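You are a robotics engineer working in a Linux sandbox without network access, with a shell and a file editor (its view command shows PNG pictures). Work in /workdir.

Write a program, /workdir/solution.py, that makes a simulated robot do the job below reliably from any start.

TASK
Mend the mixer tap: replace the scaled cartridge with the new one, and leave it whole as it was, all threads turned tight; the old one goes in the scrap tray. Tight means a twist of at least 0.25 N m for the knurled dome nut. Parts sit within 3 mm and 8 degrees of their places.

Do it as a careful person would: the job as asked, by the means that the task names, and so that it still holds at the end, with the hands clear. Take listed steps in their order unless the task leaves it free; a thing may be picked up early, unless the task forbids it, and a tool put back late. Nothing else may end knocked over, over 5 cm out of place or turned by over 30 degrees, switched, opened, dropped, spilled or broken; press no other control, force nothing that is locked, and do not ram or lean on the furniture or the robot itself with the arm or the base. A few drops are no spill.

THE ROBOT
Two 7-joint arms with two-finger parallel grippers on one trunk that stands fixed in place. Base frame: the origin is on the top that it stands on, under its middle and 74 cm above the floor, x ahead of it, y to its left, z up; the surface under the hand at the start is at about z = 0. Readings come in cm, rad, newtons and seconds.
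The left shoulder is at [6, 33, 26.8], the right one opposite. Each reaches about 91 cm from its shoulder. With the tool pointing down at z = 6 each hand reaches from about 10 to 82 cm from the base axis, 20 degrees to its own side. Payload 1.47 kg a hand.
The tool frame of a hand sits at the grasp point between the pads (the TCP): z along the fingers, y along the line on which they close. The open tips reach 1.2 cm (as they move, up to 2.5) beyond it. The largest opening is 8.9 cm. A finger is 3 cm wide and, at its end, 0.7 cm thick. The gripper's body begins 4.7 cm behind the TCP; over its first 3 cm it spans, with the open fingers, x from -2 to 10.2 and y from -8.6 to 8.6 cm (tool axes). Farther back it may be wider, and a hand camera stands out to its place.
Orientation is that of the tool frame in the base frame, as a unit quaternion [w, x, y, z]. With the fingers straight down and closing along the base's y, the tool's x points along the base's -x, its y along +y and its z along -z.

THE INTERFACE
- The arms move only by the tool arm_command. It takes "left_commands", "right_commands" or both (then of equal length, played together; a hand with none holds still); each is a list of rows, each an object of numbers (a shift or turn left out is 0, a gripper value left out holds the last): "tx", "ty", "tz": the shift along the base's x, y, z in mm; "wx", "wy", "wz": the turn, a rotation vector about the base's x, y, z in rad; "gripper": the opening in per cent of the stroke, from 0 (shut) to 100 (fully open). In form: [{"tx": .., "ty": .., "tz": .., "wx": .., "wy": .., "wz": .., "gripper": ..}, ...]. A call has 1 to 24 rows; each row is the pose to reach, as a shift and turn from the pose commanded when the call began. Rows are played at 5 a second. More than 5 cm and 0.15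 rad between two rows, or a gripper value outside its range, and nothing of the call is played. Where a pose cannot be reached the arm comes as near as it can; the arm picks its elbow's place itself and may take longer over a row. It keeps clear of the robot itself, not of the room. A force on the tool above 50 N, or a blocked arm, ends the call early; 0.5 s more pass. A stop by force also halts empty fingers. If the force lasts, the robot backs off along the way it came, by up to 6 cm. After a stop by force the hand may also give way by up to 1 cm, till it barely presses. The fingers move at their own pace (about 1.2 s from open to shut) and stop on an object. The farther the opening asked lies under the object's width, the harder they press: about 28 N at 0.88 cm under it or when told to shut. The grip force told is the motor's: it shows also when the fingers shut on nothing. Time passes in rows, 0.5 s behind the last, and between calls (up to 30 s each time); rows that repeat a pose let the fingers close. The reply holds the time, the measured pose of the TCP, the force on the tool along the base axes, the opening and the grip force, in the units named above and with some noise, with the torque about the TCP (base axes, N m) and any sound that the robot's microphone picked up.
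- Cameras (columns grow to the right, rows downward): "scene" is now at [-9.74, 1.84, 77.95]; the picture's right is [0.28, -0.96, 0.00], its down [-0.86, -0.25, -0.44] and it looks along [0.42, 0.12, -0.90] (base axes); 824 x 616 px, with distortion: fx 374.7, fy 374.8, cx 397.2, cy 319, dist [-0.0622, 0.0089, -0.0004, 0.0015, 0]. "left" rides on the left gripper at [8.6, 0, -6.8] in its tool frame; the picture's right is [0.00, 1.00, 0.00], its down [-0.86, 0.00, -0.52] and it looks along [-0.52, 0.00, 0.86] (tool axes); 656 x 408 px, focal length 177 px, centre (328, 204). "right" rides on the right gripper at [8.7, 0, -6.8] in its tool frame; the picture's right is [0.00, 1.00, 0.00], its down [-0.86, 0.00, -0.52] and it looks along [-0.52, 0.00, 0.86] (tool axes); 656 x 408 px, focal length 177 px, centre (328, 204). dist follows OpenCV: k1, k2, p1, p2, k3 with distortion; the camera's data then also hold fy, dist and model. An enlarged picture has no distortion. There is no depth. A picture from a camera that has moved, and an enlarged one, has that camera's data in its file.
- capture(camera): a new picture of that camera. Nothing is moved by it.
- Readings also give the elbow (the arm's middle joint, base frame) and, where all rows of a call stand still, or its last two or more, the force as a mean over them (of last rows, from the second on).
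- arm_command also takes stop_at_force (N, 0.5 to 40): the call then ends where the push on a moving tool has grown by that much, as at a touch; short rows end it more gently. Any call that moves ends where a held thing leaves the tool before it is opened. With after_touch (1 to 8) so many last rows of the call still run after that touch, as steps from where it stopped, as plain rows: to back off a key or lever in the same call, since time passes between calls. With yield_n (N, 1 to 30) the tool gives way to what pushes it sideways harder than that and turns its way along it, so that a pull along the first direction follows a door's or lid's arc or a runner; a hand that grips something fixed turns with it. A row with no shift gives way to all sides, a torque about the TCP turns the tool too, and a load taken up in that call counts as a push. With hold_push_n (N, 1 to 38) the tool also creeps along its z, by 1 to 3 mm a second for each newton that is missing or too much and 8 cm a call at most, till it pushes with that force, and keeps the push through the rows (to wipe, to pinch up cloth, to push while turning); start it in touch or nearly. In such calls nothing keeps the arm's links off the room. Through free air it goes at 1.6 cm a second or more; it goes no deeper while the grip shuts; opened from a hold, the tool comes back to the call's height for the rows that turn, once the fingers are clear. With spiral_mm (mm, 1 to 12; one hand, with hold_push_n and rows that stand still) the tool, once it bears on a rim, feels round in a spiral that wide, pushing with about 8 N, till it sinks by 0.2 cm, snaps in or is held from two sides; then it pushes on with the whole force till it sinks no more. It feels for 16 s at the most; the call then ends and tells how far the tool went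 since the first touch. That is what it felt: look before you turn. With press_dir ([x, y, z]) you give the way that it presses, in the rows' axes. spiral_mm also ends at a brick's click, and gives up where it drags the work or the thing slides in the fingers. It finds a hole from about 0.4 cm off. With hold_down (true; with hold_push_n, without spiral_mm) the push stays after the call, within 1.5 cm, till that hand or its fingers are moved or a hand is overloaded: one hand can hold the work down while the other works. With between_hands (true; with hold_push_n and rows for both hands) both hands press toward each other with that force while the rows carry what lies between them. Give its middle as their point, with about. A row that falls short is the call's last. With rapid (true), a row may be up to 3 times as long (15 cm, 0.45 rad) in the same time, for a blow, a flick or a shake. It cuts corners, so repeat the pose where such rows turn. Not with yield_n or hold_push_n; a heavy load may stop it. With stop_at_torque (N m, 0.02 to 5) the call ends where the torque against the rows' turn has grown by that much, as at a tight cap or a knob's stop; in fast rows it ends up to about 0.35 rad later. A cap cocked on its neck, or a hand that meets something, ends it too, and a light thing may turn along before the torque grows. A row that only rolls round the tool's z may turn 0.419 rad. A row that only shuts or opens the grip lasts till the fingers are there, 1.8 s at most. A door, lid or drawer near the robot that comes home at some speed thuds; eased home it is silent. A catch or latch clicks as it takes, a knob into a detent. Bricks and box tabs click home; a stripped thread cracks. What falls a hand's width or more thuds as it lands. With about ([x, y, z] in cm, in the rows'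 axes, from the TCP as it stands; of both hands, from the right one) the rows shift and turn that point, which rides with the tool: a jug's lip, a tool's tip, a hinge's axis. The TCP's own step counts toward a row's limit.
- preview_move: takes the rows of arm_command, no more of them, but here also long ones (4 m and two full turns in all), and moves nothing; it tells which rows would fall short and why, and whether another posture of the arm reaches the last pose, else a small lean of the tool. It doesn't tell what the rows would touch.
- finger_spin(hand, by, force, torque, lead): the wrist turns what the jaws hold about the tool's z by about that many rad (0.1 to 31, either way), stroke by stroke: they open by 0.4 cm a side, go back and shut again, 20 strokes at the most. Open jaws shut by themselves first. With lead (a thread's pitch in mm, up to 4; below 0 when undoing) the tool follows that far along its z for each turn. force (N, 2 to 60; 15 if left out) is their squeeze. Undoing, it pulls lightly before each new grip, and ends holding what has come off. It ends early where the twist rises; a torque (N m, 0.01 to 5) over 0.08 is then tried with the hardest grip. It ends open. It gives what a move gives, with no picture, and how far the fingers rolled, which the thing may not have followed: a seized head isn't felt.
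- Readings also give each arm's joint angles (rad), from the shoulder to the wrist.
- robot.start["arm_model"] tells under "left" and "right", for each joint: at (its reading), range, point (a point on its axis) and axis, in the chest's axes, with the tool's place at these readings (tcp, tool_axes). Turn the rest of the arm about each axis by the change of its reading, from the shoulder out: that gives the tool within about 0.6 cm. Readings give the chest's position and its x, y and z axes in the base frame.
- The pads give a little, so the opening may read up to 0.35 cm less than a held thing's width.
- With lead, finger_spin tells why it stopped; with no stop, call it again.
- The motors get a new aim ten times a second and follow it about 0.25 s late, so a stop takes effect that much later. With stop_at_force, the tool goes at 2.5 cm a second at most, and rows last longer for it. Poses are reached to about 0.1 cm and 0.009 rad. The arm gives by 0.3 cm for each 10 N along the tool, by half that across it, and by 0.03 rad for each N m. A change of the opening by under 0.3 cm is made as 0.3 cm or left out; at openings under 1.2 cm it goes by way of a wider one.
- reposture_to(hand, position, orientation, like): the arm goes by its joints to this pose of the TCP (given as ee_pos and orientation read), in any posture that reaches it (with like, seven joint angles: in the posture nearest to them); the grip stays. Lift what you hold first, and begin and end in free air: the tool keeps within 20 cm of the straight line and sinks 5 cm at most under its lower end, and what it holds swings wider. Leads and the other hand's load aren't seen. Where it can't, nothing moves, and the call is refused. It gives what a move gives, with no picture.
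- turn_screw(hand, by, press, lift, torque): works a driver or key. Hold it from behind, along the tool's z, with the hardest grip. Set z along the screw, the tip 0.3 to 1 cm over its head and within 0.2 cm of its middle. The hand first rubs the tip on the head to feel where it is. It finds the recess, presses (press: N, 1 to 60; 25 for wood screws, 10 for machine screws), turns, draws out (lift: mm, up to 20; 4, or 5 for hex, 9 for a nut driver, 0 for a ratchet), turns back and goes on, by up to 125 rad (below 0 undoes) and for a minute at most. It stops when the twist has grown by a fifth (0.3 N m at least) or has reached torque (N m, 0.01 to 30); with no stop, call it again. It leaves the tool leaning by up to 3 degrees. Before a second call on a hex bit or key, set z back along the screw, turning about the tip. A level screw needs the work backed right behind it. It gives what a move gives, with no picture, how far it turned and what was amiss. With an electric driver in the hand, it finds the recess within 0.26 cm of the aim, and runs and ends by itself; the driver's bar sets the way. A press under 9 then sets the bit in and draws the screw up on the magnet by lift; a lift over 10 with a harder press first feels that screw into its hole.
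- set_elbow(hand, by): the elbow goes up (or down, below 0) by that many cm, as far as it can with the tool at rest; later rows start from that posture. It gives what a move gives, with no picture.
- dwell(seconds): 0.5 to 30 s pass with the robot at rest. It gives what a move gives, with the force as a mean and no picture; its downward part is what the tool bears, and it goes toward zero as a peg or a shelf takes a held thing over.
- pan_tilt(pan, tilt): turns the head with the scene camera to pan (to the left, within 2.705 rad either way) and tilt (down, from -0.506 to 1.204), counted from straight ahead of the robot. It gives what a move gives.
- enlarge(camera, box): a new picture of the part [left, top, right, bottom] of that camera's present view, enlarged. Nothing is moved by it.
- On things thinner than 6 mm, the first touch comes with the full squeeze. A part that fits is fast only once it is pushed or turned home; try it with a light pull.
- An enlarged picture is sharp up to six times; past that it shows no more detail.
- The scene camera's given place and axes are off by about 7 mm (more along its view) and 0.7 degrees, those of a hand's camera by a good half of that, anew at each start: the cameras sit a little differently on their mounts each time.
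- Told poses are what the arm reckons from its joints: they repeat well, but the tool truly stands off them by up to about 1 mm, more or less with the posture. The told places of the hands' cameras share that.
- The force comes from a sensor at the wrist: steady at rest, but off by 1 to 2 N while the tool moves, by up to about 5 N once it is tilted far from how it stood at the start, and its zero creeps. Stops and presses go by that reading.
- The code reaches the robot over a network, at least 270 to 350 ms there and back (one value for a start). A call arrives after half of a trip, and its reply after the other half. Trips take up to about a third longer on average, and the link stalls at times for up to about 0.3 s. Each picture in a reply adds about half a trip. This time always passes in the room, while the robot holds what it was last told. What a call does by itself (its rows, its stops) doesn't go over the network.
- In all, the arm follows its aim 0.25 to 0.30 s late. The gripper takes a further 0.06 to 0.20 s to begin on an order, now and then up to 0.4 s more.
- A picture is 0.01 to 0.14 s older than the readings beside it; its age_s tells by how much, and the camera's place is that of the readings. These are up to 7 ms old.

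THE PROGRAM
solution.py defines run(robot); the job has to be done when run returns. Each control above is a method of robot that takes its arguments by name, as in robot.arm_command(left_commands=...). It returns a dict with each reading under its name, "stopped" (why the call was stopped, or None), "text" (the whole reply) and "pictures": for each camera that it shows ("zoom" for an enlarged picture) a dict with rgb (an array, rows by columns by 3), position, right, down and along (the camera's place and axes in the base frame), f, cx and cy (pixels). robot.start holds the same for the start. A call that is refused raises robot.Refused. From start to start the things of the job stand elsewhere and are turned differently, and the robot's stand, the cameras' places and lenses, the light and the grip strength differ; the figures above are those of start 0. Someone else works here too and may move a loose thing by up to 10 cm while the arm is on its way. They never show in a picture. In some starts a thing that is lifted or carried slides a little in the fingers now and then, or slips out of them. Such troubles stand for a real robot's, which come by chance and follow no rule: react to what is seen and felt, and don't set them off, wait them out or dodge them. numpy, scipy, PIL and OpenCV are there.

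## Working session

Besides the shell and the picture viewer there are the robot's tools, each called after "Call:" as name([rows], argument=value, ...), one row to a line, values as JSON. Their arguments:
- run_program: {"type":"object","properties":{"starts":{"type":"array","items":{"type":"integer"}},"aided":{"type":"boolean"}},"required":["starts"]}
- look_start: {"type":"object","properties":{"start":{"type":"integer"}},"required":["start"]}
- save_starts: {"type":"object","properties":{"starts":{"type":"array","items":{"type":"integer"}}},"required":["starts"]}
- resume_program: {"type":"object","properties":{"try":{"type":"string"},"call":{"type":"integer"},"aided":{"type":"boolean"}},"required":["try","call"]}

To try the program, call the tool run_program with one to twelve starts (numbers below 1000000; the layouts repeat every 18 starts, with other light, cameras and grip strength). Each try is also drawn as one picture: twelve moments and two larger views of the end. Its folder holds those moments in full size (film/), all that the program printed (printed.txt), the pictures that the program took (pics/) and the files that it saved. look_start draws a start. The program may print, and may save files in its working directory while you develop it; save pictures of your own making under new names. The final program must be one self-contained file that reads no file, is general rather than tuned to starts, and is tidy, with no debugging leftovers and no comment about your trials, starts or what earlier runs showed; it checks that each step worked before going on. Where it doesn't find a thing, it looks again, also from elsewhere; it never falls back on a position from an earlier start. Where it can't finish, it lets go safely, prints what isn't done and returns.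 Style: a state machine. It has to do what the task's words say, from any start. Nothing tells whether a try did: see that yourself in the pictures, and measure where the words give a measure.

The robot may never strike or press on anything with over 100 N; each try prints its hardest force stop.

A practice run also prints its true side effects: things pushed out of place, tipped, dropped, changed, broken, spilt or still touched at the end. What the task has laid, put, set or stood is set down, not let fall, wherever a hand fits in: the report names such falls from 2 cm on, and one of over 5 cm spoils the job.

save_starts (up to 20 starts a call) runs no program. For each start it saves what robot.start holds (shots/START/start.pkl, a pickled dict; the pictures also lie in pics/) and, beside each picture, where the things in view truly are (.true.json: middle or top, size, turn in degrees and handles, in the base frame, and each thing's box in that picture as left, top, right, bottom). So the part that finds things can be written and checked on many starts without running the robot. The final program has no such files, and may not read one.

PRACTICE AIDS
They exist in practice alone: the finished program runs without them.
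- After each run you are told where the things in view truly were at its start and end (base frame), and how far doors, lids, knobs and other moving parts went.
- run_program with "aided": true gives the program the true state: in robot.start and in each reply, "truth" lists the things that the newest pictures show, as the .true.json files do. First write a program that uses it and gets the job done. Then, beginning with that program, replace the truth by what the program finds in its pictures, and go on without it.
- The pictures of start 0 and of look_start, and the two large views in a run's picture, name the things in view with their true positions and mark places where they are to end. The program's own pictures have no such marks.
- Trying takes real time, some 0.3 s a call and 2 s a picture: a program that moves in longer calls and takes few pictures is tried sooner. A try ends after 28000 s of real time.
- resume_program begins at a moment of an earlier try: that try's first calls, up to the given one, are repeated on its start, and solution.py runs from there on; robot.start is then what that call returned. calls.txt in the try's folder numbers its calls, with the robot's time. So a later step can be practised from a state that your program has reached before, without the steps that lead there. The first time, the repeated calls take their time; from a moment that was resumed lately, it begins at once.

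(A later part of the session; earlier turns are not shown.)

```bash
cd /workdir; cat src/a_geom.py src/b_arm.py src/c_parts.py
```

```text
"""Replace the cartridge of a mixer tap.

Lengths are in cm, angles in rad, forces in N. A pose is a 4 x 4 matrix in the
base frame. The origin of a part lies on its axis, at its foot; the spout of the
tap and the handle of the lever point along their -y.
"""
import heapq
import itertools
from collections import Counter
from contextlib import suppress
from functools import cached_property, lru_cache, partial
from typing import NamedTuple

import cv2
import numpy as np
from scipy import ndimage
from scipy.optimize import least_squares
from scipy.spatial import ConvexHull
from scipy.spatial.transform import Rotation


class Setback(Exception):
    """A step did not work out; the job takes stock and tries again."""


class Impasse(Exception):
    """The job cannot go on."""


# ---------------------------------------------------------------- poses

def shift(x=0.0, y=0.0, z=0.0):
    pose = np.eye(4)
    pose[:3, 3] = x, y, z
    return pose


def turn(x=0.0, y=0.0, z=0.0):
    pose = np.eye(4)
    pose[:3, :3] = cv2.Rodrigues(np.array([x, y, z], float))[0]
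    return pose


def standing(x, y, z=0.0, yaw=0.0):
    return shift(x, y, z) @ turn(z=yaw)


def inverse(pose):
    return np.linalg.inv(pose)


def carry(pose, points):
    return np.asarray(points, float) @ pose[:3, :3].T + pose[:3, 3]


def place_of(pose):
    return pose[:3, 3].copy()


def rotvec_of(pose):
    return Rotation.from_matrix(pose[:3, :3]).as_rotvec()


def yaw_of(pose):
    return np.arctan2(pose[1, 0], pose[0, 0])


def tilt_of(pose):
    return np.arccos(np.clip(pose[2, 2], -1.0, 1.0))


def apart(a, b):
    """Distance and angle between two poses."""
    return np.linalg.norm(a[:3, 3] - b[:3, 3]), np.linalg.norm(rotvec_of(inverse(a) @ b))


def alike(a, b, distance, angle):
    return bool(np.less(apart(a, b), (distance, angle)).all())


def blend(a, b, share):
    pose = turn(*share * rotvec_of(b @ inverse(a))) @ a
    pose[:3, 3] = a[:3, 3] + share * (b[:3, 3] - a[:3, 3])
    return pose


def wrapped(angle, period=2 * np.pi):
    return (angle + period / 2) % period - period / 2


def unit(vectors):
    return vectors / np.maximum(np.linalg.norm(vectors, axis=-1, keepdims=True), 1e-9)


def straight(start, goal, step=3.0):
    """Poses on the way from one pose to another, short enough for rows."""
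    distance, angle = apart(start, goal)
    count = int(max(1, np.ceil(distance / step - 0.01), np.ceil(angle / 0.13)))
    return [blend(start, goal, (i + 1) / count) for i in range(count)]


def cheapest(options):
    """The choices of some (cost, choice) pairs in the order of their costs; a cost of None rules one out."""
    return [choice for _, choice in sorted((pair for pair in options if pair[0] is not None), key=lambda pair: pair[0])]


def cheapest_by_stages(options, *stages):
    """Like cheapest, with further costs of each choice that are worked out only as far as they matter."""
    heap = sorted((cost, number, 0, choice) for number, (cost, choice) in enumerate(options))
    while heap:
        cost, number, stage, choice = heapq.heappop(heap)
        if stage == len(stages):
            yield choice
        elif (more := stages[stage](choice)) is not None:
            heapq.heappush(heap, (cost + more, number, stage + 1, choice))


DOWN = turn(x=np.pi)


# ---------------------------------------------------------------- shapes

class Solid:
    """The convex hull of some points."""

    def __init__(self, points):
        self.corners = np.array(points, float)
        bounds = np.c_[np.r_[np.eye(3), -np.eye(3)], np.r_[-self.corners.max(0), self.corners.min(0)]]
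        planes = np.unique(np.round(np.r_[ConvexHull(self.corners).equations, bounds], 5), axis=0)
        self.normals, self.offsets = planes[:, :3], planes[:, 3]

    def distance(self, points):
        """A lower bound of the distance from the surface; below 0 inside."""
        return (points @ self.normals.T + self.offsets).max(-1)

    def entry(self, eye, points, skin=0.0):
        """The share of the way from the eye to each point at which the solid begins, else inf."""
        outside = self.normals @ eye + self.offsets + skin
        rate = (points - eye) @ self.normals.T
        share = -outside / np.where(np.abs(rate) < 1e-9, 1e-9, rate)
        enters = np.where(rate <= -1e-9, share, 0.0).max(1)
        leaves = np.where(rate > -1e-9, share, np.inf).min(1)
        return np.where(enters < leaves, enters, np.inf)


def circle(radius, z=0.0, count=32):
    angles = np.arange(count) * 2 * np.pi / count
    return np.c_[radius * np.cos(angles), radius * np.sin(angles), np.full(count, z)]


def lathe(*profile):
    return Solid(np.vstack([circle(radius, z) for radius, z in profile]))


def grid(xs, ys, zs):
    return np.array(list(itertools.product(xs, ys, zs)), float)


def block(xs, ys, zs):
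    return Solid(grid(xs, ys, zs))


def beam(*sections):
    """A bar along y; each section is (y, half width, bottom, top)."""
    return Solid([(x, y, z) for y, half, bottom, top in sections for x in (-half, half) for z in (bottom, top)])


def ring(radius, z, x=0.0, y=0.0, count=36):
    """A closed line whose sides touch a level circle."""
    corners = circle(radius / np.cos(np.pi / count), z, count) + [x, y, 0]
    return np.r_[corners, corners[:1]]


def frame_of(xs, ys, z):
    """A closed line round a level rectangle."""
    return [(xs[i], ys[j], z) for i, j in ((0, 0), (1, 0), (1, 1), (0, 1), (0, 0))]


class Shape:
    """A thing as solids, and what a camera sees of it: creases, round sides and spots of colour."""

    def __init__(self, solids, creases=(), barrels=(), spots=(), spacing=0.35, spot_depth=0.0, chrome=False):
        self.solids, self.barrels, self.spacing, self.chrome = list(solids), list(barrels), spacing, chrome
        self.creases, self.spots, self.spot_depth = list(creases), list(spots), spot_depth
        points, tangents = [np.zeros((0, 3))], [np.zeros((0, 3))]
        for line in self.creases:
            for a, b in zip(np.array(line[:-1], float), np.array(line[1:], float)):
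                count = max(1, round(np.linalg.norm(b - a) / spacing))
                points.append(a + np.outer((np.arange(count) + 0.5) / count, b - a))
                tangents.append(np.tile(unit(b - a), (count, 1)))
        self.points, self.tangents = np.vstack(points), np.vstack(tangents)
        self.corners = np.vstack([solid.corners for solid in self.solids])
        self.middle = (self.corners.min(0) + self.corners.max(0)) / 2
        self.radius = np.linalg.norm(self.corners - self.middle, axis=1).max()
        outline = np.r_[self.corners[::5], self.points[::6]]
        self.balls = np.c_[outline, np.zeros(len(outline))]

    def distance(self, points):
        return np.min([solid.distance(points) for solid in self.solids], axis=0)

    def outward(self, points):
        """The directions in which the surface faces near some points."""
        return unit(np.transpose([self.distance(points + step) - self.distance(points - step)
                                  for step in 0.12 * np.eye(3)]))

    def gap(self, points, radii, enough=6.0):
        """The least distance of some balls in the thing's own frame, as far as it is small."""
        near = np.linalg.norm(points - self.middle, axis=1) - radii < self.radius + enough
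        return (self.distance(points[near]) - radii[near]).min(initial=enough) if near.any() else enough

    def grounded(self, pose):
        """A pose moved so that the thing touches level ground, with its middle over the origin."""
        return shift(*-carry(pose, self.middle)[:2], -carry(pose, self.corners)[:, 2].min()) @ pose

    def hides(self, eye, points, depth=0.0):
        """Which points the thing hides from an eye, all in its own frame, if it is clear to some depth."""
        return np.any([solid.entry(eye, points, skin=0.04 + depth) < 1 for solid in self.solids], axis=0)

    def seen_spots(self, eye):
        return [(colour, points[~self.hides(eye, points, self.spot_depth)]) for colour, points in self.spots]

    def edges(self, eye):
        """Points and directions of the edges that an eye sees, all in the thing's own frame."""
        points, tangents = [self.points], [self.tangents]
        away, bearing = np.hypot(*eye[:2]), np.arctan2(eye[1], eye[0])
        for (radius, low, high), side in itertools.product(self.barrels, (-1, 1)):
            if away > 1.1 * radius:
                angle = bearing + side * np.arccos(radius / away)
                heights = np.arange(low + self.spacing / 2, high, self.spacing)
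                points.append(np.array([(radius * np.cos(angle), radius * np.sin(angle), z) for z in heights]))
                tangents.append(np.tile([0.0, 0.0, 1.0], (len(heights), 1)))
        points, tangents = np.vstack(points), np.vstack(tangents)
        seen = ~self.hides(eye, points)
        return points[seen], tangents[seen]


# ---------------------------------------------------------------- arms

STROKE = 8.9
ROLL_LIMIT = 2.75
ROWS_PER_CALL = 20


def tip_reach(opening):
    """How far the finger tips stand beyond the TCP: they swing forward as they shut."""
    return np.sqrt(5.47 ** 2 - (3.5 - (STROKE - opening) / 2) ** 2) - 3.0


def finger_balls(opening):
    """The two fingers with their links as balls (x, y, z, radius) in the tool frame."""
    one = [(x * half, out, -back, radius)
           for half, out, back, radius in ((1.3, 0.2, 0.2, 0.22), (0.7, 0.35, 0.4, 0.4), (1.1, 0.4, 1.1, 0.45),
                                           (1.1, 0.4, 1.8, 0.45), (1.0, 0.6, 2.6, 0.65), (0.8, 0.9, 3.5, 0.9),
                                           (0.7, 1.2, 4.7, 1.1), (0.5, 2.6, 6.1, 1.5))
           for x in (-1, 0, 1)]
    one = np.array(one) + [0, opening / 2, tip_reach(opening), 0]
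    return np.r_[one, one * [1, -1, 1, 1]]


CAMERA_BALL = np.array([8.7, 0, -6.9, 2.3])
PALM_BALLS = np.array([
    (0, -3.2, -7, 2.5), (0, 0, -7, 2.5), (0, 3.2, -7, 2.5), (0, -2.4, -11, 3.9), (0, 2.4, -11, 3.9),
    (0, -5.8, -14.5, 1.9), (0, 5.8, -14.5, 1.9), (0, 0, -15, 4.5), (0, 0, -20, 4.6), (0, 0, -25, 5.6),
    CAMERA_BALL, (6.7, 0, -9, 1.4), (4.8, 0, -11, 1.4), (-4.4, 0, -10.5, 3.0)])


def moved_balls(pose, balls):
    return np.c_[carry(pose, balls[:, :3]), balls[:, 3]]


def ball_gap(some, others):
    return (np.linalg.norm(some[:, None, :3] - others[:, :3], axis=2) - some[:, 3:] - others[:, 3]).min()


def hand_balls(opening):
    return np.r_[finger_balls(opening), PALM_BALLS]


def guard_balls(opening):
    """The hand on its way out along -z, with the further margins that the robot keeps between it and an arm."""
    balls = np.r_[finger_balls(opening) + [0, 0, 0, 3.0], PALM_BALLS, [CAMERA_BALL + [0, 0, 0, 2.3]]]
    return np.vstack([balls - [0, 0, back, 0] for back in (0, 3, 6, 9)])


class Link:
    """Passes calls to the robot; keeps the newest readings, the sounds heard and the pictures that still hold."""

    def __init__(self, robot):
        self.robot, self.now = robot, robot.start
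        self.pictures = dict(robot.start["pictures"])
        self.sounds = []

    def call(self, name, **arguments):
        try:
            reply = getattr(self.robot, name)(**arguments)
        except self.robot.Refused as refusal:
            raise Setback(f"{name} was refused: {refusal}") from refusal
        if name not in ("capture", "enlarge", "preview_move"):
            self.now, self.pictures = reply, {}
        self.sounds += [line for line in reply["text"].splitlines() if line.startswith("heard")]
        return reply

    def heard(self, sound):
        return any(sound in line for line in self.sounds)


class Arm:
    """One arm: its readings, its kinematics and its moves."""

    def __init__(self, link, side):
        self.link, self.side = link, side
        model = link.now["arm_model"][side]
        chest = np.array(link.now["chest position"])
        self.rest = np.array(model["at"])
        self.limits = np.array(model["range"])
        self.axes = unit(np.array(model["axis"]))
        self.pivots = np.array(model["point"]) + chest
        self.rest_tool = self.pose
        self.shoulder = self.pivots[0]
        self.foot = np.c_[np.linspace(self.shoulder * [1, 1, 0], self.shoulder, 7), [6.6, 5.5, 5.3, 5.3, 5.5, 5.8, 5.8]]
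        self.sense = np.sign(self.axes[0, 2])
        self.aim = self.pose
        self.held, self.hold = None, None

    def reading(self, name):
        return np.array(self.link.now[f"{self.side}_{name}"], float)

    @property
    def pose(self):
        pose = shift(*self.reading("ee_pos"))
        pose[:3, :3] = Rotation.from_quat(np.roll(self.reading("orientation"), -1)).as_matrix()
        return pose

    @property
    def opening(self):
        return float(self.reading("grip_width"))

    @property
    def joints(self):
        return self.reading("joint angles")

    @property
    def force(self):
        return self.reading("ft_force")

    @property
    def load_pose(self):
        """Where the held part is."""
        return self.pose @ inverse(self.hold.tool)

    def polar(self, point):
        """Distance and bearing of a point from the arm's foot."""
        x, y = point[0] - self.shoulder[0], point[1] - self.shoulder[1]
        return np.hypot(x, y), np.arctan2(y, x)

    def roll(self, tool):
        """The wrist's roll from its middle, where the camera faces away from the arm's foot."""
        return wrapped(yaw_of(tool) - self.polar(tool[:3, 3] - 25 * tool[:3, 2])[1])

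    def forward(self, joints):
        """The tool's pose and each joint's axis and pivot at these joint angles."""
        chain, axes, pivots = np.eye(4), [], []
        for axis, pivot, angle in zip(self.axes, self.pivots, joints - self.rest):
            axes.append(chain[:3, :3] @ axis)
            pivots.append(carry(chain, pivot))
            chain = chain @ shift(*pivot) @ turn(*axis * angle) @ shift(*-pivot)
        return chain @ self.rest_tool, np.array(axes), np.array(pivots)

    def nearer(self, joints, tool, free=slice(7)):
        """The joint angles after the least motion of some joints toward a pose, and how far that was off before."""
        pose, axes, pivots = self.forward(joints)
        miss, step = np.r_[tool[:3, 3] - pose[:3, 3], 20 * rotvec_of(tool @ inverse(pose))], np.zeros(7)
        rates = np.c_[np.cross(axes, pose[:3, 3] - pivots), 20 * axes][free]
        step[free] = rates @ np.linalg.solve(rates.T @ rates + 0.3 * np.eye(6), miss)
        return joints + step / max(1.0, np.abs(step).max() / 0.4), np.linalg.norm(miss)

    def course(self, poses):
        """The joint angles by which the robot will follow some poses: it lets the elbow drift aside."""
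        joints = self.joints
        for pose in poses:
            for _ in range(2):
                joints, _ = self.nearer(joints, pose)
            yield joints

    def posture(self, tool, swivel=0.0):
        """The joint angles that reach a pose with the elbow on top, or swivelled aside; or None."""
        upper, fore, bend, kink = 29.77, 35.12, 0.177, 0.223
        wrist = tool[:3, 3] - 24.7 * tool[:3, 2]
        reach, bearing = self.polar(wrist)
        out, up = reach - 7.6, wrist[2] - self.shoulder[2]
        span = np.clip(np.hypot(out, up), 12.0, 64.0)
        lift = np.arctan2(out, up) - bend - np.arccos((upper ** 2 + span ** 2 - fore ** 2) / (2 * upper * span))
        elbow = np.pi + bend + kink - np.arccos((upper ** 2 + fore ** 2 - span ** 2) / (2 * upper * fore))
        joints = np.array([self.sense * bearing - swivel, lift, swivel, elbow, 0, np.pi - lift - elbow,
                           -self.sense * self.roll(tool)])
        for _ in range(20):
            joints, miss = self.nearer(joints, tool, free=[0, 1, 3, 4, 5, 6])
            if miss < 0.1:
                inside = (joints > self.limits[:, 0] + 0.05) & (joints < self.limits[:, 1] - 0.05)
                return joints if inside.all() and abs(joints[6]) < ROLL_LIMIT and joints[3] > 0.7 else None
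        return None

    def link_balls(self, joints):
        """The upper arm and the forearm as balls; their housings stand out sideways at the joints."""
        _, axes, pivots = self.forward(joints)
        upper = [pivots[1] + share * (pivots[2] - pivots[1]) + self.sense * inward * axes[1]
                 for share, inward in ((0, 0), (0, 7.5), (0.3, 7), (0.45, 2), (0.7, 0), (0.9, 0))]
        sleeve = pivots[4] - axes[4] * np.sign(axes[4] @ (pivots[4] - pivots[3])) * 20
        fore = [pivots[3] + share * (sleeve - pivots[3]) + self.sense * inward * axes[3]
                for share, inward in ((0, 1), (0, -6.5), (0.5, -6.5), (1, -6))] + list(np.linspace(sleeve, pivots[4], 4))
        centres = np.array(upper + fore + [pivots[5] + 5.5 * self.sense * axes[5]])
        return np.c_[centres, np.full(len(centres), 5.8)]

    @lru_cache(maxsize=8)
    def balls_at(self, opening, *joints):
        hand = moved_balls(self.forward(np.array(joints))[0], hand_balls(opening))
        return np.r_[self.foot, self.link_balls(np.array(joints)), hand]

    def balls(self):
        """The whole arm with its hand as it stands."""
        return self.balls_at(self.opening, *self.joints)

    def load_balls(self):
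        return moved_balls(inverse(self.hold.tool), SHAPES[self.held].balls) if self.held else np.zeros((0, 4))

    def end_balls(self, opening):
        """The hand and its load in the tool frame."""
        return np.r_[hand_balls(opening), self.load_balls()]

    def rows(self, poses, opening=None):
        rows, turned = [], np.zeros(3)
        for pose in poses:
            short = rotvec_of(pose @ inverse(self.aim))
            turned = min((short + laps * 2 * np.pi * unit(short) for laps in (0, -1, 1)),
                         key=lambda way: np.linalg.norm(way - turned))
            step = np.r_[10 * (pose[:3, 3] - self.aim[:3, 3]), turned]
            rows.append(dict(zip(("tx", "ty", "tz", "wx", "wy", "wz"), step.tolist())))
            if opening is not None:
                rows[-1]["gripper"] = float(np.clip(100 * opening / STROKE, 0, 100))
        return {f"{self.side}_commands": rows}

    def can_follow(self, poses, opening=None):
        """Asks the robot whether it can go through these poses without meeting itself."""
        chosen = np.unique(np.linspace(0, len(poses) - 1, 24).round().astype(int))
        reply = self.link.call("preview_move", **self.rows([poses[i] for i in chosen], opening))
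        return "fall short" not in reply["text"]

    def play(self, poses, opening=None, **options):
        """Plays poses as rows; tells why the arm stopped early, or None."""
        for first in range(0, len(poses), ROWS_PER_CALL):
            batch = poses[first:first + ROWS_PER_CALL]
            reply = self.link.call("arm_command", **self.rows(batch, opening), **options)
            stopped = reply["stopped"] or ("out of reach" if "out of reach" in reply["text"] else None)
            if stopped or "hold_push_n" in options:
                self.aim = self.pose
                return stopped
            self.aim = batch[-1]
        return None

    def line(self, goal, step=3.0, **options):
        """Moves the tool straight to a pose; tells why it stopped early, or None."""
        return self.play(straight(self.aim, goal, step), **options)

    def grip(self, opening):
        self.play([self.aim], opening)

    def force_at_rest(self):
        self.play([self.aim] * 3)
        return self.force

    def settle(self, slack, joints=None):
        """Takes a posture, the usual one if none is given, in steps so small that the tool strays by less than the slack."""
        now, joints = self.joints, self.posture(self.aim) if joints is None else joints
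        if joints is None or (np.abs(joints - now).max() < 0.08 and np.allclose(self.pose, self.aim, atol=0.08)):
            return
        count = int(np.sqrt(apart(self.forward((now + joints) / 2)[0], self.aim)[0] / slack)) + 1
        quaternion = np.roll(Rotation.from_matrix(self.aim[:3, :3]).as_quat(), 1)
        with suppress(Setback):
            for like in np.linspace(now, joints, count + 1)[1:] if count < 5 else []:
                self.link.call("reposture_to", hand=self.side, position=self.aim[:3, 3].tolist(),
                               orientation=quaternion.tolist(), like=like.tolist())
        if apart(self.pose, self.aim)[0] > 0.3:
            self.aim = self.pose


# ---------------------------------------------------------------- the things of the job

PARTS = ("lever", "nut", "old", "new")
NAMES = {"lever": "lever", "nut": "dome nut", "old": "scaled cartridge", "new": "new cartridge",
         "whole": "tap", "tray": "scrap tray", "leaflet": "leaflet"}
SEAT_HEIGHT = {"lever": 12.4, "nut": 9.6, "old": 7.7, "new": 7.7}
CLEAR_HEIGHT = {"lever": 14.2, "nut": 14.2, "old": 10.7, "new": 10.7}
MASS_CENTRE = {"lever": (0, -1.3, 1.6), "nut": (0, 0, 1.3), "old": (0, 0, 2.0), "new": (0, 0, 2.0)}
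PLATE_TOP, TRAY_FLOOR = 1.0, 0.4


def tap_shape():
    bolts = [ring(0.41, 1.3, x, y, count=12) for x in (-5.6, 5.6) for y in (-4.6, 4.6)]
    spout = [(-1.5, -3, 7.35), (-1.5, -12.3, 7.45), (1.5, -12.3, 7.45), (1.5, -3, 7.35)]
    plate = np.r_[grid((-6, -4.3, 4.3, 6), (-3, -1, 1, 3), [1]), grid((-4, -2, 0, 2, 4), (-5, 5), [1])]
    around = np.r_[grid((-8.5, 8.5), (-5, 0, 5), [0]), grid((-5, 0, 5), (-7.5, 7.5), [0])]
    return Shape([block((-7, 7), (-6, 6), (0, 1)), lathe((2.65, 1), (2.65, 9.5)), lathe((2.05, 9.5), (2.05, 10.7)),
                  beam((-2, 1.5, 5.2, 7.34), (-12.3, 1.5, 5.2, 7.45))],
                 bolts + [frame_of((-6.98, 6.98), (-5.98, 5.98), 0.97), spout, ring(2.65, 9.52), ring(2.04, 10.7)],
                 spots=[("navy", plate), ("green", around), ("bare", grid([0], np.arange(-11.5, -3.5), [7.45]))],
                 spacing=0.7)


def lever_shape():
    def on_handle(x, y, depth):
        return x, y, 2.56 - 0.1 * y - depth

    rims = [[on_handle(-1.04, -1.5, root), on_handle(-1.04, -8.7, tip), on_handle(1.04, -8.7, tip),
             on_handle(1.04, -1.5, root)] for root, tip in ((0.08, 0.08), (0.92, 0.57))]
    dots = [ring(0.28, 2.6, x, 0.39, count=12) for x in (-0.39, 0.39)]
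    socket = frame_of((-0.54, 0.54), (-0.54, 0.54), 0)
    faces = [on_handle(0, y, depth) for y in np.arange(-8, -2.0) for depth in (0, 0.95 + 0.04 * y)]
    return Shape([lathe((1.89, 0), (1.89, 2.22), (1.69, 2.56)),
                  beam((-0.95, 1.04, 1.71, 2.58), (-8.7, 1.04, 2.86, 3.35))],
                 [ring(1.69, 2.56), ring(1.89, 0, count=18), socket] + dots + rims, [(1.89, 0.3, 2.2)],
                 [("bare", np.r_[faces, circle(1.2, 2.56, 6), circle(1.3, 0, 6)])], 0.45, chrome=True)


def nut_shape():
    return Shape([lathe((2.62, 0), (2.62, 1.75), (2.36, 2.3), (1.22, 2.56))],
                 [ring(1.22, 2.56), ring(2.36, 2.3, count=48), ring(2.62, 1.14), ring(2.62, 0), ring(2.1, 0)],
                 [(2.62, 0, 1.75)], [("bare", np.r_[circle(1.8, 2.44, 12), circle(2.35, 0, 12)])], chrome=True)


def cartridge_shape(body_colour, stem_colour):
    square = [(-0.5, -0.5), (0.5, -0.5), (0.5, 0.5), (-0.5, 0.5)]
    stem = [[(x, y, 4.25), (x, y, 6.3)] for x, y in square] + [frame_of((-0.35, 0.35), (-0.49, 0.49), 6.49)]
    lugs = [[(side * x, y, z) for x, y in ((1.73, -0.2), (2.0, -0.2), (2.0, 0.2), (1.73, 0.2))]
            for side in (-1, 1) for z in (2.46, 3.1)]
    lugs += [[(x, y, 2.46), (x, y, 3.1)] for x in (-2.0, 2.0) for y in (-0.2, 0.2)]
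    body = np.r_[circle(1.45, 0.8, 10), circle(1.45, 1.8, 10), circle(1.45, 2.9, 8), circle(1.0, 0.28, 4)]
    top = np.r_[circle(0.86, 3.8, 6), circle(0.22, 5.5, 4), circle(0.1, 6.2, 3)]
    return Shape([lathe((1.73, 0), (1.73, 3.15)), lathe((1.14, 3.15), (1.14, 4.1), (1.04, 4.25)),
                  Solid(np.r_[grid((-0.5, 0.5), (-0.5, 0.5), (4.25, 6.3)), grid((-0.35, 0.35), (-0.49, 0.49), [6.49])]),
                  block((-2.0, 2.0), (-0.2, 0.2), (2.46, 3.1))],
                 [ring(1.73, 0), ring(1.73, 3.15), ring(1.14, 3.15), ring(1.12, 4.18, count=24)] + stem + lugs,
                 [(1.73, 0, 3.15), (1.14, 3.15, 4.1)], [(body_colour, body), (stem_colour, top)],
                 spacing=0.25, spot_depth=0.28)


def tray_shape():
    around = np.r_[grid((-7.7, 7.7), (-4, 0, 4), [0]), grid((-4, 0, 4), (-6.7, 6.7), [0])]
    xs, ys = (-6.32, 6.32), (-5.32, 5.32)
    sides = [[(x, -4.3, 3), (x, 4.3, 3)] for x in xs] + [[(-5.3, y, 3), (5.3, y, 3)] for y in ys]
    walls = [block((x, 0.93 * x), ys, (0, 3)) for x in xs] + [block(xs, (y, 0.92 * y), (0, 3)) for y in ys]
    return Shape(walls + [block(xs, ys, (0, TRAY_FLOOR))], sides,
                 spots=[("red", grid((-5.6, -2, 2, 5.6), (-4.6, -1.5, 1.5, 4.6), [3])), ("green", around)], spacing=0.8)


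def leaflet_shape():
    def on_face(spots):
        return np.array([(u, -9.65 + 0.494 * v, 0.87 * v) for u, v in spots])

    border = on_face([(-21, 0), (21, 0), (21, 30.45), (-21, 30.45), (-21, 0)])
    paper = on_face([(u, v) for u in (-20, -7, 7, 20) for v in (1, 7, 13.5, 20, 26)] + [(0, 29), (10, 29), (19, 29)])
    print_ = on_face([(-17, 18), (-12, 18), (-4, 4), (1, 4), (9.5, 3.5), (9.5, 9.5), (13, 3.5), (13, 9.5)])
    return Shape([Solid([(x, y, z) for x in (-21, 21) for y, z in ((-9.65, 0), (5.4, 26.5), (9.65, 0))])], [border],
                 spots=[("pale", paper), ("dark", print_), ("green", grid(np.arange(-20, 21, 5), [-12.5], [0]))],
                 spacing=2.0)


def whole_shape(tap, nut, lever):
    """The tap with its nut and lever on."""
    pieces = ((tap, shift()), (nut, shift(z=SEAT_HEIGHT["nut"])), (lever, shift(z=SEAT_HEIGHT["lever"])))
    return Shape([Solid(carry(pose, solid.corners)) for shape, pose in pieces for solid in shape.solids],
                 [carry(pose, line) for shape, pose in pieces for line in shape.creases], (),
                 [(colour, carry(pose, points)) for shape, pose in (pieces[0], pieces[2]) for colour, points in shape.spots])


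def rests(shape, tilts, yaws):
    """The poses in which a thing may lie on level ground, with its middle over the origin."""
    return [shape.grounded(turn(z=yaw) @ tilt) for tilt in tilts for yaw in np.radians(yaws)]


SHAPES = {"tap": tap_shape(), "lever": lever_shape(), "nut": nut_shape(), "old": cartridge_shape("bare", "bare"),
          "new": cartridge_shape("blue", "pale"), "tray": tray_shape(), "leaflet": leaflet_shape()}
SHAPES["whole"] = whole_shape(SHAPES["tap"], SHAPES["nut"], SHAPES["lever"])
ALL_ROUND = range(0, 360, 10)
UPRIGHT = {name: rests(SHAPES[name], [shift()], yaws) for name, yaws in (
    ("whole", ALL_ROUND), ("tray", range(0, 180, 10)), ("leaflet", range(-200, 21, 6)), ("lever", ALL_ROUND),
    ("nut", [0]), ("old", range(0, 180, 20)), ("new", range(0, 180, 20)))}
TOPPLED = {"lever": rests(SHAPES["lever"], [turn(x=0.098) @ turn(y=angle) for angle in (-np.pi / 2, np.pi / 2)]
                          + [turn(x=0.388), turn(x=-0.08) @ turn(y=np.pi)], ALL_ROUND),
           "nut": rests(SHAPES["nut"], [turn(x=np.pi)], [0]) + rests(SHAPES["nut"], [turn(x=np.pi / 2)], ALL_ROUND),
           "old": rests(SHAPES["old"], [turn(x=np.pi / 2)], ALL_ROUND),
           "new": rests(SHAPES["new"], [turn(x=np.pi / 2)], ALL_ROUND)}
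RESTS = {name: poses + TOPPLED.get(name, []) for name, poses in UPRIGHT.items()}
ALIKE_TURNS = {name: np.radians(turns) for name, turns in (
    ("lever", [0]), ("nut", range(0, 360, 15)), ("old", [0, 180]), ("new", [0, 180]), ("tray", [0, 180]))}
PERIOD = {"lever": 2 * np.pi, "nut": 1e-3, "old": np.pi, "new": np.pi}
CAMERA_MAST = [block((-10, 8), (-2.5, 2.5), (7, 11)), lathe((5.5, 0), (5.5, 8)),
               Solid(np.r_[circle(2.5, 10) - [3, 0, 0], circle(2.5, 45) - [11, 0, 0]])]
```

```bash
cd /workdir; cat src/e_plan.py
```

```text
# ---------------------------------------------------------------- grips

HOVER = 4.5
SPARE_OPENING = 1.8
MOST_LEAN = 1.15
LYING = 1.5


class Grip(NamedTuple):
    """A way to hold a part: the tool's pose in its frame. A square grip is the one for fitting it to the tap."""

    tool: np.ndarray
    width: float
    cost: float = 0.0
    square: bool = False


def grips_at(centre, width, costs, fits=False, frame=np.eye(4)):
    """Grips from all sides on a place of a part; costs are by the turn of the closing line, in degrees."""
    grips = []
    for (yaw, cost), pitch in itertools.product(costs.items(), np.arange(-180, 180, 7.5)):
        towards = shift(*centre) @ frame @ turn(z=np.radians(yaw)) @ DOWN @ turn(y=np.radians(pitch))
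        for aside, depth, extra in ((0, 1.0, 0), (0, 0.55, 0.7), (-0.8, 0.55, 1.5), (0.8, 0.55, 1.5)):
            grips.append(Grip(towards @ shift(x=aside, z=depth - tip_reach(width)), width, cost + extra,
                              fits and pitch == 0 and extra == 0))
    return grips


def cartridge_grips():
    return (grips_at((0, 0, 5.5), 1.0, {90: 0, -90: 0, 0: 0.6, 180: 0.6}, fits=True)
            + grips_at((0, 0, 1.5), 3.5, dict.fromkeys(range(0, 360, 30), 3.0)))


GRIPS = {"lever": grips_at((0, 0, 1.35), 3.8, {side + yaw: 0.05 * abs(yaw) for side in (-90, 90)
                                              for yaw in range(-30, 31, 15)}, fits=True)
         + grips_at((0, -4.2, 2.55), 2.1, {90: 4.0, -90: 4.0})
         + grips_at((0, -4.2, 2.55), 0.72, {90: 4.0, -90: 4.0}, frame=turn(x=-0.12) @ turn(y=np.pi / 2)),
         "nut": grips_at((0, 0, 1.35), 5.25, dict.fromkeys(range(0, 360, 15), 0.0), fits=True),
         "old": cartridge_grips()}
GRIPS["new"] = GRIPS["old"]


def lean_of(tool):
    return np.arccos(np.clip(-tool[..., 2, 2], -1.0, 1.0))


def clears_ground(tools, width, level=0.0):
    """Whether the hand stays off the ground at some poses, both open and shut on a width."""
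    balls = np.r_[finger_balls(width), finger_balls(width + SPARE_OPENING), PALM_BALLS + [0, 0, 0, 0.5]]
    return (tools[..., 2, :3] @ balls[:, :3].T + tools[..., 2, 3:] - balls[:, 3]).min(-1) > level + 0.2


def fits_round(name, grip):
    """Whether the hand can come to a grip and shut with nothing but its pads touching the part."""
    coming = [moved_balls(shift(z=-back), hand_balls(grip.width + SPARE_OPENING)) for back in (0, 1.2, 2.4, 3.6)]
    balls = moved_balls(grip.tool, np.vstack(coming + [finger_balls(grip.width + 0.4)]))
    return SHAPES[name].gap(balls[:, :3], balls[:, 3]) > 0


def stance(name, grip):
    """The most upright pose on the ground from which a part in a grip rights itself or lies still; or None."""
    tilts, axis = np.radians(np.arange(0, 181, 3)), unit(np.cross(grip.tool[:3, 2], [0, 0, -1.0]))
    poses = np.tile(np.eye(4), (len(tilts), 1, 1))
    poses[:, :3, :3] = Rotation.from_rotvec(np.outer(tilts, axis)).as_matrix()
    poses[:, 2, 3] = -(poses[:, 2, :3] @ SHAPES[name].corners.T).min(1)
    heights, tools = poses[:, 2] @ [*MASS_CENTRE[name], 1], poses @ grip.tool
    rights_itself = np.logical_and.accumulate((np.gradient(heights, tilts) > 0.3) | (tilts < 0.45)) & (tilts < LYING)
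    lies_still = heights <= ndimage.minimum_filter1d(heights, 3)
    good = (rights_itself | lies_still) & (lean_of(tools) < MOST_LEAN) & clears_ground(tools, grip.width)
    return SHAPES[name].grounded(poses[good.argmax()]) if good.any() else None


def righting_cost(name, grip):
    """How far a part is from standing when it is let go from a grip; None if it cannot be set down so."""
    pose = stance(name, grip)
    if pose is None:
        return None
    return 6 * tilt_of(pose) + carry(pose, MASS_CENTRE[name])[2] + 15 * (tilt_of(pose) > LYING)


def level_stance(name, pose):
    """The pose on the ground, upright or lying, that is nearest to a pose."""
    axis = unit(np.cross(pose[:3, 2], [0, 0, 1.0]))
    return SHAPES[name].grounded(turn(*axis * wrapped(tilt_of(pose), np.pi / 2)) @ pose)


# ---------------------------------------------------------------- the room

class Misfit(NamedTuple):
    aside: float
    up: float
    tilt: float
    yaw: float

    def within(self, up):
        return self.aside < 0.28 and self.up < up and self.tilt < 0.07 + 0.1 * up and abs(self.yaw) < 0.11


class Room:
    """What is known of the table and of the things on it, and where a hand may go."""

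    def __init__(self, arms):
        self.arms, self.mat, self.poses, self.last_seen = arms, Mat(), {}, {}

    def set_tap(self, pose):
        """Notes the pose of the tap while it is still whole."""
        self.poses["tap"] = pose
        self.poses.update({name: self.seat(name) for name in ("old", "nut", "lever")})

    def other(self, arm):
        return next(each for each in self.arms if each is not arm)

    def seat(self, name):
        return self.poses["tap"] @ shift(z=SEAT_HEIGHT[name])

    def over_tap(self, pose, aside=2):
        return "tap" in self.poses and pose[2, 3] > 7 and np.hypot(*(pose - self.poses["tap"])[:2, 3]) < aside

    def on_tap(self, name):
        return self.over_tap(self.poses[name])

    def misfit(self, name):
        """How far a part on the tap is from its seat: aside, up, tilted and turned."""
        pose = inverse(self.seat(name)) @ self.poses[name]
        return Misfit(np.hypot(*pose[:2, 3]), pose[2, 3], tilt_of(pose), wrapped(yaw_of(pose), PERIOD[name]))

    def in_tray(self, name):
        middle = carry(inverse(self.poses["tray"]) @ self.poses[name], SHAPES[name].middle)
        return bool((np.abs(middle) < [5.5, 4.5, 4.5]).all())

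    def ground(self, places, name):
        """Some places where a thing may lie: for a part they are raised on the tap's plate and in the tray."""
        places = np.array(places, float) * [1, 1, 0]
        for base, half, level in (("tap", (7, 6), PLATE_TOP), ("tray", (6, 5), TRAY_FLOOR)):
            if name in PARTS and base in self.poses:
                places[(np.abs(carry(inverse(self.poses[base]), places)[:, :2]) < half).all(1), 2] = level
        return places

    def open_mat(self, step):
        """Points on the mat, a step apart, but not at the feet of the arms."""
        places = self.mat.places(step)
        return places[np.all([arm.polar(places.T)[0] > 8 for arm in self.arms], axis=0)]

    def hider(self, *skip, without=None):
        """A test of which points the robot (without one arm) and the things (but some) hide from a view."""
        poses = {**self.poses, **{arm.held: arm.load_pose for arm in self.arms if arm.held}}
        things = [(SHAPES[name], inverse(pose), -1.5 if name == "leaflet" else 0.0)
                  for name, pose in poses.items() if name not in skip]
        robot = np.vstack([arm.foot if arm is without else arm.balls() for arm in self.arms])

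        def hidden(view, points):
            balls = robot[np.linalg.norm(robot[:, :3] - view.eye, axis=1) > robot[:, 3] + 1.5]
            rays, centres = points - view.eye, balls[:, :3] - view.eye
            lengths = np.linalg.norm(rays, axis=1, keepdims=True)
            ahead = rays @ centres.T / lengths
            misses = (centres ** 2).sum(1) - ahead ** 2 + (ahead - np.clip(ahead, 0, lengths)) ** 2
            covers = [(misses < balls[:, 3] ** 2).any(1)] + [solid.entry(view.eye, points) < 1 for solid in CAMERA_MAST]
            covers += [shape.hides(carry(into, view.eye), carry(into, points), depth) for shape, into, depth in things]
            return np.any(covers, axis=0)

        return hidden

    def gap(self, balls, skip=()):
        """The least distance of some balls from the things, and from the wall behind the table."""
        points, radii = balls[:, :3], balls[:, 3]
        gaps = [SHAPES[name].gap(carry(inverse(pose), points), radii)
                for name, pose in self.poses.items() if name not in skip]
        return min(gaps + [(self.mat.room_ahead(points) - radii).min()])

    def link_gap(self, arm, joints):
        return self.gap(arm.link_balls(joints))

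    def robot_gap(self, arm, balls, guarded=None):
        """The least distance of some balls at the end of one arm from the mast and, if need be larger, from the arms."""
        arms = np.vstack([each.foot if each is arm else each.balls() for each in self.arms])
        gaps = [(solid.distance(balls[:, :3]) - balls[:, 3]).min() for solid in CAMERA_MAST]
        return min(*gaps, ball_gap(balls if guarded is None else guarded, arms))

    def strain(self, arm, tool, opening, skip=()):
        """How awkward a pose of the hand is, from 0 up; None where it is out of reach or touches something."""
        fingers, palm = moved_balls(tool, finger_balls(opening)), moved_balls(tool, PALM_BALLS)
        gap = min(self.gap(fingers, skip), self.gap(palm) - 0.5)
        own = self.robot_gap(arm, np.r_[fingers, palm], moved_balls(tool, guard_balls(opening)))
        if gap < 0.2 or own < -0.8:
            return None
        joints = arm.posture(tool)
        if joints is None or (links := self.link_gap(arm, joints)) < 0.5:
            return None
        elbow, wrist, roll = joints[3], joints[5], abs(joints[6])
        excess = np.array([2.5 - gap, 5 - own, 4 - links, elbow - 2.9, 1.35 - elbow, 0.3 - wrist, roll, roll - 2.0])
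        return np.maximum(excess, 0) @ [1, 0.5, 0.5, 8, 4, 4, 0.15, 3]

    def stage(self, arm, poses):
        """The first of some poses, as far as an arm may follow them before its elbow has to be put back on top."""
        for count, joints in enumerate(arm.course(poses)):
            if abs(joints[2]) > max(0.08, self.link_gap(arm, joints) / 8):
                return poses[:max(1, count)]
        return poses

    def links_pass(self, arm, poses):
        """Whether an arm's links stay off the things and the wall on a way, with the elbow on top."""
        least = min(0.5, self.link_gap(arm, arm.joints) - 0.5)
        return all(self.link_gap(arm, joints) > least for joints in map(arm.posture, poses[::2]) if joints is not None)

    def path(self, arm, goal, opening):
        """The poses up and round the arm's foot to over a goal, as low as is clear, and those down to it; or None."""
        start, polars = arm.aim, []
        for tool, near in ((start, -arm.sense * arm.joints[6]), (goal, 0.0)):
            reach, bearing = arm.polar(tool[:3, 3])
            roll = near + wrapped(yaw_of(tool) - bearing - near)
            polars.append((np.array([reach, bearing, roll]), inverse(standing(*tool[:3, 3], yaw_of(tool))) @ tool))
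        (first, first_lean), (last, last_lean) = polars
        length = np.hypot(last[0] - first[0], (last[1] - first[1]) * max(first[0], last[0]))
        angle = abs(last[1:].sum() - first[1:].sum()) + apart(first_lean, last_lean)[1]
        level = []
        for share in np.linspace(0, 1, 2 + int(max(length / 3.0, abs(goal - start)[2, 3] / 3.0, angle / 0.13))):
            reach, bearing, roll = first + share * (last - first)
            x, y = arm.shoulder[:2] + reach * np.array([np.cos(bearing), np.sin(bearing)])
            level.append(standing(x, y, 0, bearing + roll) @ blend(first_lean, last_lean, share))

        def swept(poses, balls=arm.end_balls(opening)):
            return np.vstack([moved_balls(pose, balls) for pose in poses])

        ends, sweep = swept([start, goal]), swept(level)
        at_ends = min(0.5, self.gap(ends) - 0.05)
        wanted = min(2.0, max(at_ends, 0.3 * length), self.gap(ends + [0, 0, 50, 0]) - 0.05)
        lowest = (8.0 if length > 4 else 3.0) - (sweep[:, 2] - sweep[:, 3]).min()
        slope = np.linspace(start[2, 3], goal[2, 3], len(level))
        for guard in (np.r_[guard_balls(opening), arm.load_balls()], arm.end_balls(opening)):
            own_at_ends = min(0.0, self.robot_gap(arm, ends, swept([start, goal], guard)) - 0.05)
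            for height in np.arange(max(min(slope.max(), 24.0), lowest), 47.0, 1.5):
                across = [shift(z=max(height, z)) @ pose for z, pose in zip(slope, level)]
                sweep = swept(across)
                if self.gap(sweep) > wanted and self.robot_gap(arm, sweep, swept(across, guard)) > own_at_ends:
                    up, down = straight(start, across[0]), straight(across[-1], goal)
                    clear = self.gap(swept(up + down)) >= at_ends and self.links_pass(arm, up + across + down)
                    return (up + across[1:], down) if clear else None
        return None

    def retreats(self, arm, places):
        """High poses of a hand with their postures, those first at which the arm is far from the air over some places."""
        def crowding(joints):
            balls = arm.balls_at(STROKE, *joints)[len(arm.foot):]
            balls = balls[balls[:, 3] > 3]
            gaps = np.linalg.norm(balls[:, None, :2] - np.array(places)[:, :2], axis=2) - balls[:, 3:]
            return np.exp(-gaps / 6).max(1).sum() + 0.05 * abs(joints[2]) + 10 * (self.gap(balls) < 3)

        options = []
        for reach, bearing in itertools.product((26, 36), np.radians(np.arange(-120, 121, 15))):
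            tool = standing(*arm.shoulder[:2], 38, bearing) @ shift(x=reach) @ DOWN
            strain = self.strain(arm, tool, STROKE)
            if strain is not None:
                postures = (arm.posture(tool, swivel) for swivel in (0, -0.6, 0.6, -1.2, 1.2))
                joints = min((each for each in postures if each is not None), key=crowding)
                outside = self.mat.margin(place_of(tool)) == 0
                options.append((strain + 10 * crowding(joints) + 2 * outside + 0.02 * apart(tool, arm.aim)[0], (tool, joints)))
        return cheapest(options)

    def leeway(self, arm, name, place):
        """How much room there is round a place on the mat for a part, and over it for a hand."""
        column = np.array([(*place[:2], z, radius) for z, radius in ((2, 3.0), (9, 4.5), (16, 6.0), (34, 8.0))])
        return min(self.gap(column[:3], [name]), self.robot_gap(arm, column) - 2, self.mat.margin(place) - 5)

    def free_spots(self, arm, name):
        """Places on the bare mat where an arm can stand a part and take it up again, roomy and near the tap first."""
        tap, options, spots = place_of(self.poses["tap"]), [], []
        for place in self.mat.places(2.0, tap, 50):
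            reach = arm.polar(place)[0]
            if place[0] > 10 and 24 < reach < 60 and (gap := self.leeway(arm, name, place)) > 0:
                cost = 0.1 * np.linalg.norm(place - tap) + 0.6 * max(0, 6 - gap) + 0.2 * max(0, 30 - reach)
                options.append((cost, place))
        for place in cheapest(options):
            if all(np.linalg.norm(place - spot) > 3.5 for spot in spots):
                spots.append(place)
        return spots

    def tray_spots(self):
        return carry(self.poses["tray"], sorted(grid((0, -1.7, 1.7, -3.4, 3.4), (0, -2.4, 2.4), [TRAY_FLOOR]).tolist(),
                                                key=lambda spot: np.hypot(*spot[:2])))

    def placings(self, arm, name, grip, pose, spots, room):
        """The ways to set a part down on some spots in a stance, with some room round it, as (strain, pose)."""
        hand_yaw = yaw_of(pose @ grip.tool)
        for spot in spots:
            bearing = arm.polar(spot)[1]
            options = []
            for roll in np.radians([0, 30, -30, 60, -60, 90, -90, 120, -120, 145, -145]):
                placed = standing(*spot, bearing + roll - hand_yaw) @ pose
                outline = moved_balls(placed, SHAPES[name].balls)
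                outline[:, 2] = np.maximum(outline[:, 2], 1.5)
                if min(self.gap(outline, [name]), self.robot_gap(arm, outline)) > room:
                    strain = self.strain(arm, placed @ grip.tool, grip.width + SPARE_OPENING, [name])
                    if strain is not None and arm.posture(shift(z=6) @ placed @ grip.tool) is not None:
                        options.append((strain, placed))
            yield from sorted(options, key=lambda option: option[0])[:3]

    def seatings(self, arm, name, grip):
        """The ways to fit a part to the tap with a grip, as (strain, pose)."""
        seats = [self.seat(name) @ turn(z=angle) for angle in ALIKE_TURNS[name]]
        for seat in sorted(seats, key=lambda seat: abs(arm.roll(seat @ grip.tool))):
            strain = self.strain(arm, seat @ grip.tool, grip.width + SPARE_OPENING, PARTS)
            if strain is not None:
                yield strain, seat

    def grips(self, arm, name, pose, rate):
        """The grips by which an arm can take a part at a pose, the best first; rate(grip) is a further cost, or None."""
        grips, askew = GRIPS[name], 0.3 + np.sin(tilt_of(pose)) * self.over_tap(pose, 6)
        tools, widths = pose @ np.array([grip.tool for grip in grips]), np.array([grip.width for grip in grips])
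        usable = (lean_of(tools) < MOST_LEAN) & (np.abs(tools[:, 2, 1]) < askew)
        for width in np.unique(widths):
            usable[widths == width] &= clears_ground(tools[widths == width], width)

        def access(grip):
            tool = pose @ grip.tool
            if not fits_round(name, grip) or arm.posture(tool @ shift(z=-HOVER)) is None:
                return None
            return self.strain(arm, tool, grip.width + SPARE_OPENING, [name])

        return cheapest_by_stages(((grips[i].cost + 3 * lean_of(tools[i]) + 2 * abs(tools[i, 2, 1]), grips[i])
                                   for i in np.flatnonzero(usable)), rate, access)

    def slides(self, arm, name):
        """The shifts by which a part can slide to where there is more room, the best first."""
        pose, options = self.poses[name], []
        centre, outline = carry(pose, MASS_CENTRE[name]), moved_balls(shift(z=0.3) @ pose, SHAPES[name].balls)
        for way in np.vstack([circle(length, count=12) for length in (2.5, 5, 7.5, 10)]):
            swept = np.vstack([outline + [*share * way, 0] for share in (0.25, 0.5, 0.75, 1)])
            gain = self.leeway(arm, name, centre + way) - self.leeway(arm, name, centre)
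            if gain > 0.5 and min(self.gap(swept, [name]), self.robot_gap(arm, swept)) > -0.3:
                options.append((0.1 * np.linalg.norm(way) - gain, way))
        return cheapest(options)

    def shoves(self, arm, name, way):
        """The poses from which the shut fingers can push a part along a way, the most upright first."""
        centre, fingers = carry(self.poses[name], MASS_CENTRE[name]), finger_balls(0)
        leans = np.vstack([np.zeros(3)] + [circle(lean, count=8) for lean in (0.4, 0.75, 1.05)])
        heights = {max(level + 0.4, centre[2] - 1.3) for level in (0, PLATE_TOP)}
        for lean, roll, height in itertools.product(leans, np.radians([90, -90, 0, 180]), sorted(heights)):
            tool = turn(*lean) @ turn(z=np.arctan2(way[1], way[0]) + roll) @ DOWN @ shift(z=-tip_reach(0))
            hand = moved_balls(tool, hand_balls(0))
            tool = shift(*centre[:2], height - (hand[:, 2] - hand[:, 3]).min()) @ tool
            starts = (shift(*-back * unit(way)) @ tool for back in np.arange(1.5, 9, 0.5))
            start = next((each for each in starts if self.gap(moved_balls(each, fingers)) > 0.4), None)
            if start is not None and self.strain(arm, start @ shift(z=-HOVER), 0) is not None and all(
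                    self.strain(arm, shift(*share * way) @ start, 0, [name]) is not None for share in (1, 0.7, 0.35, 0)):
                yield start
```

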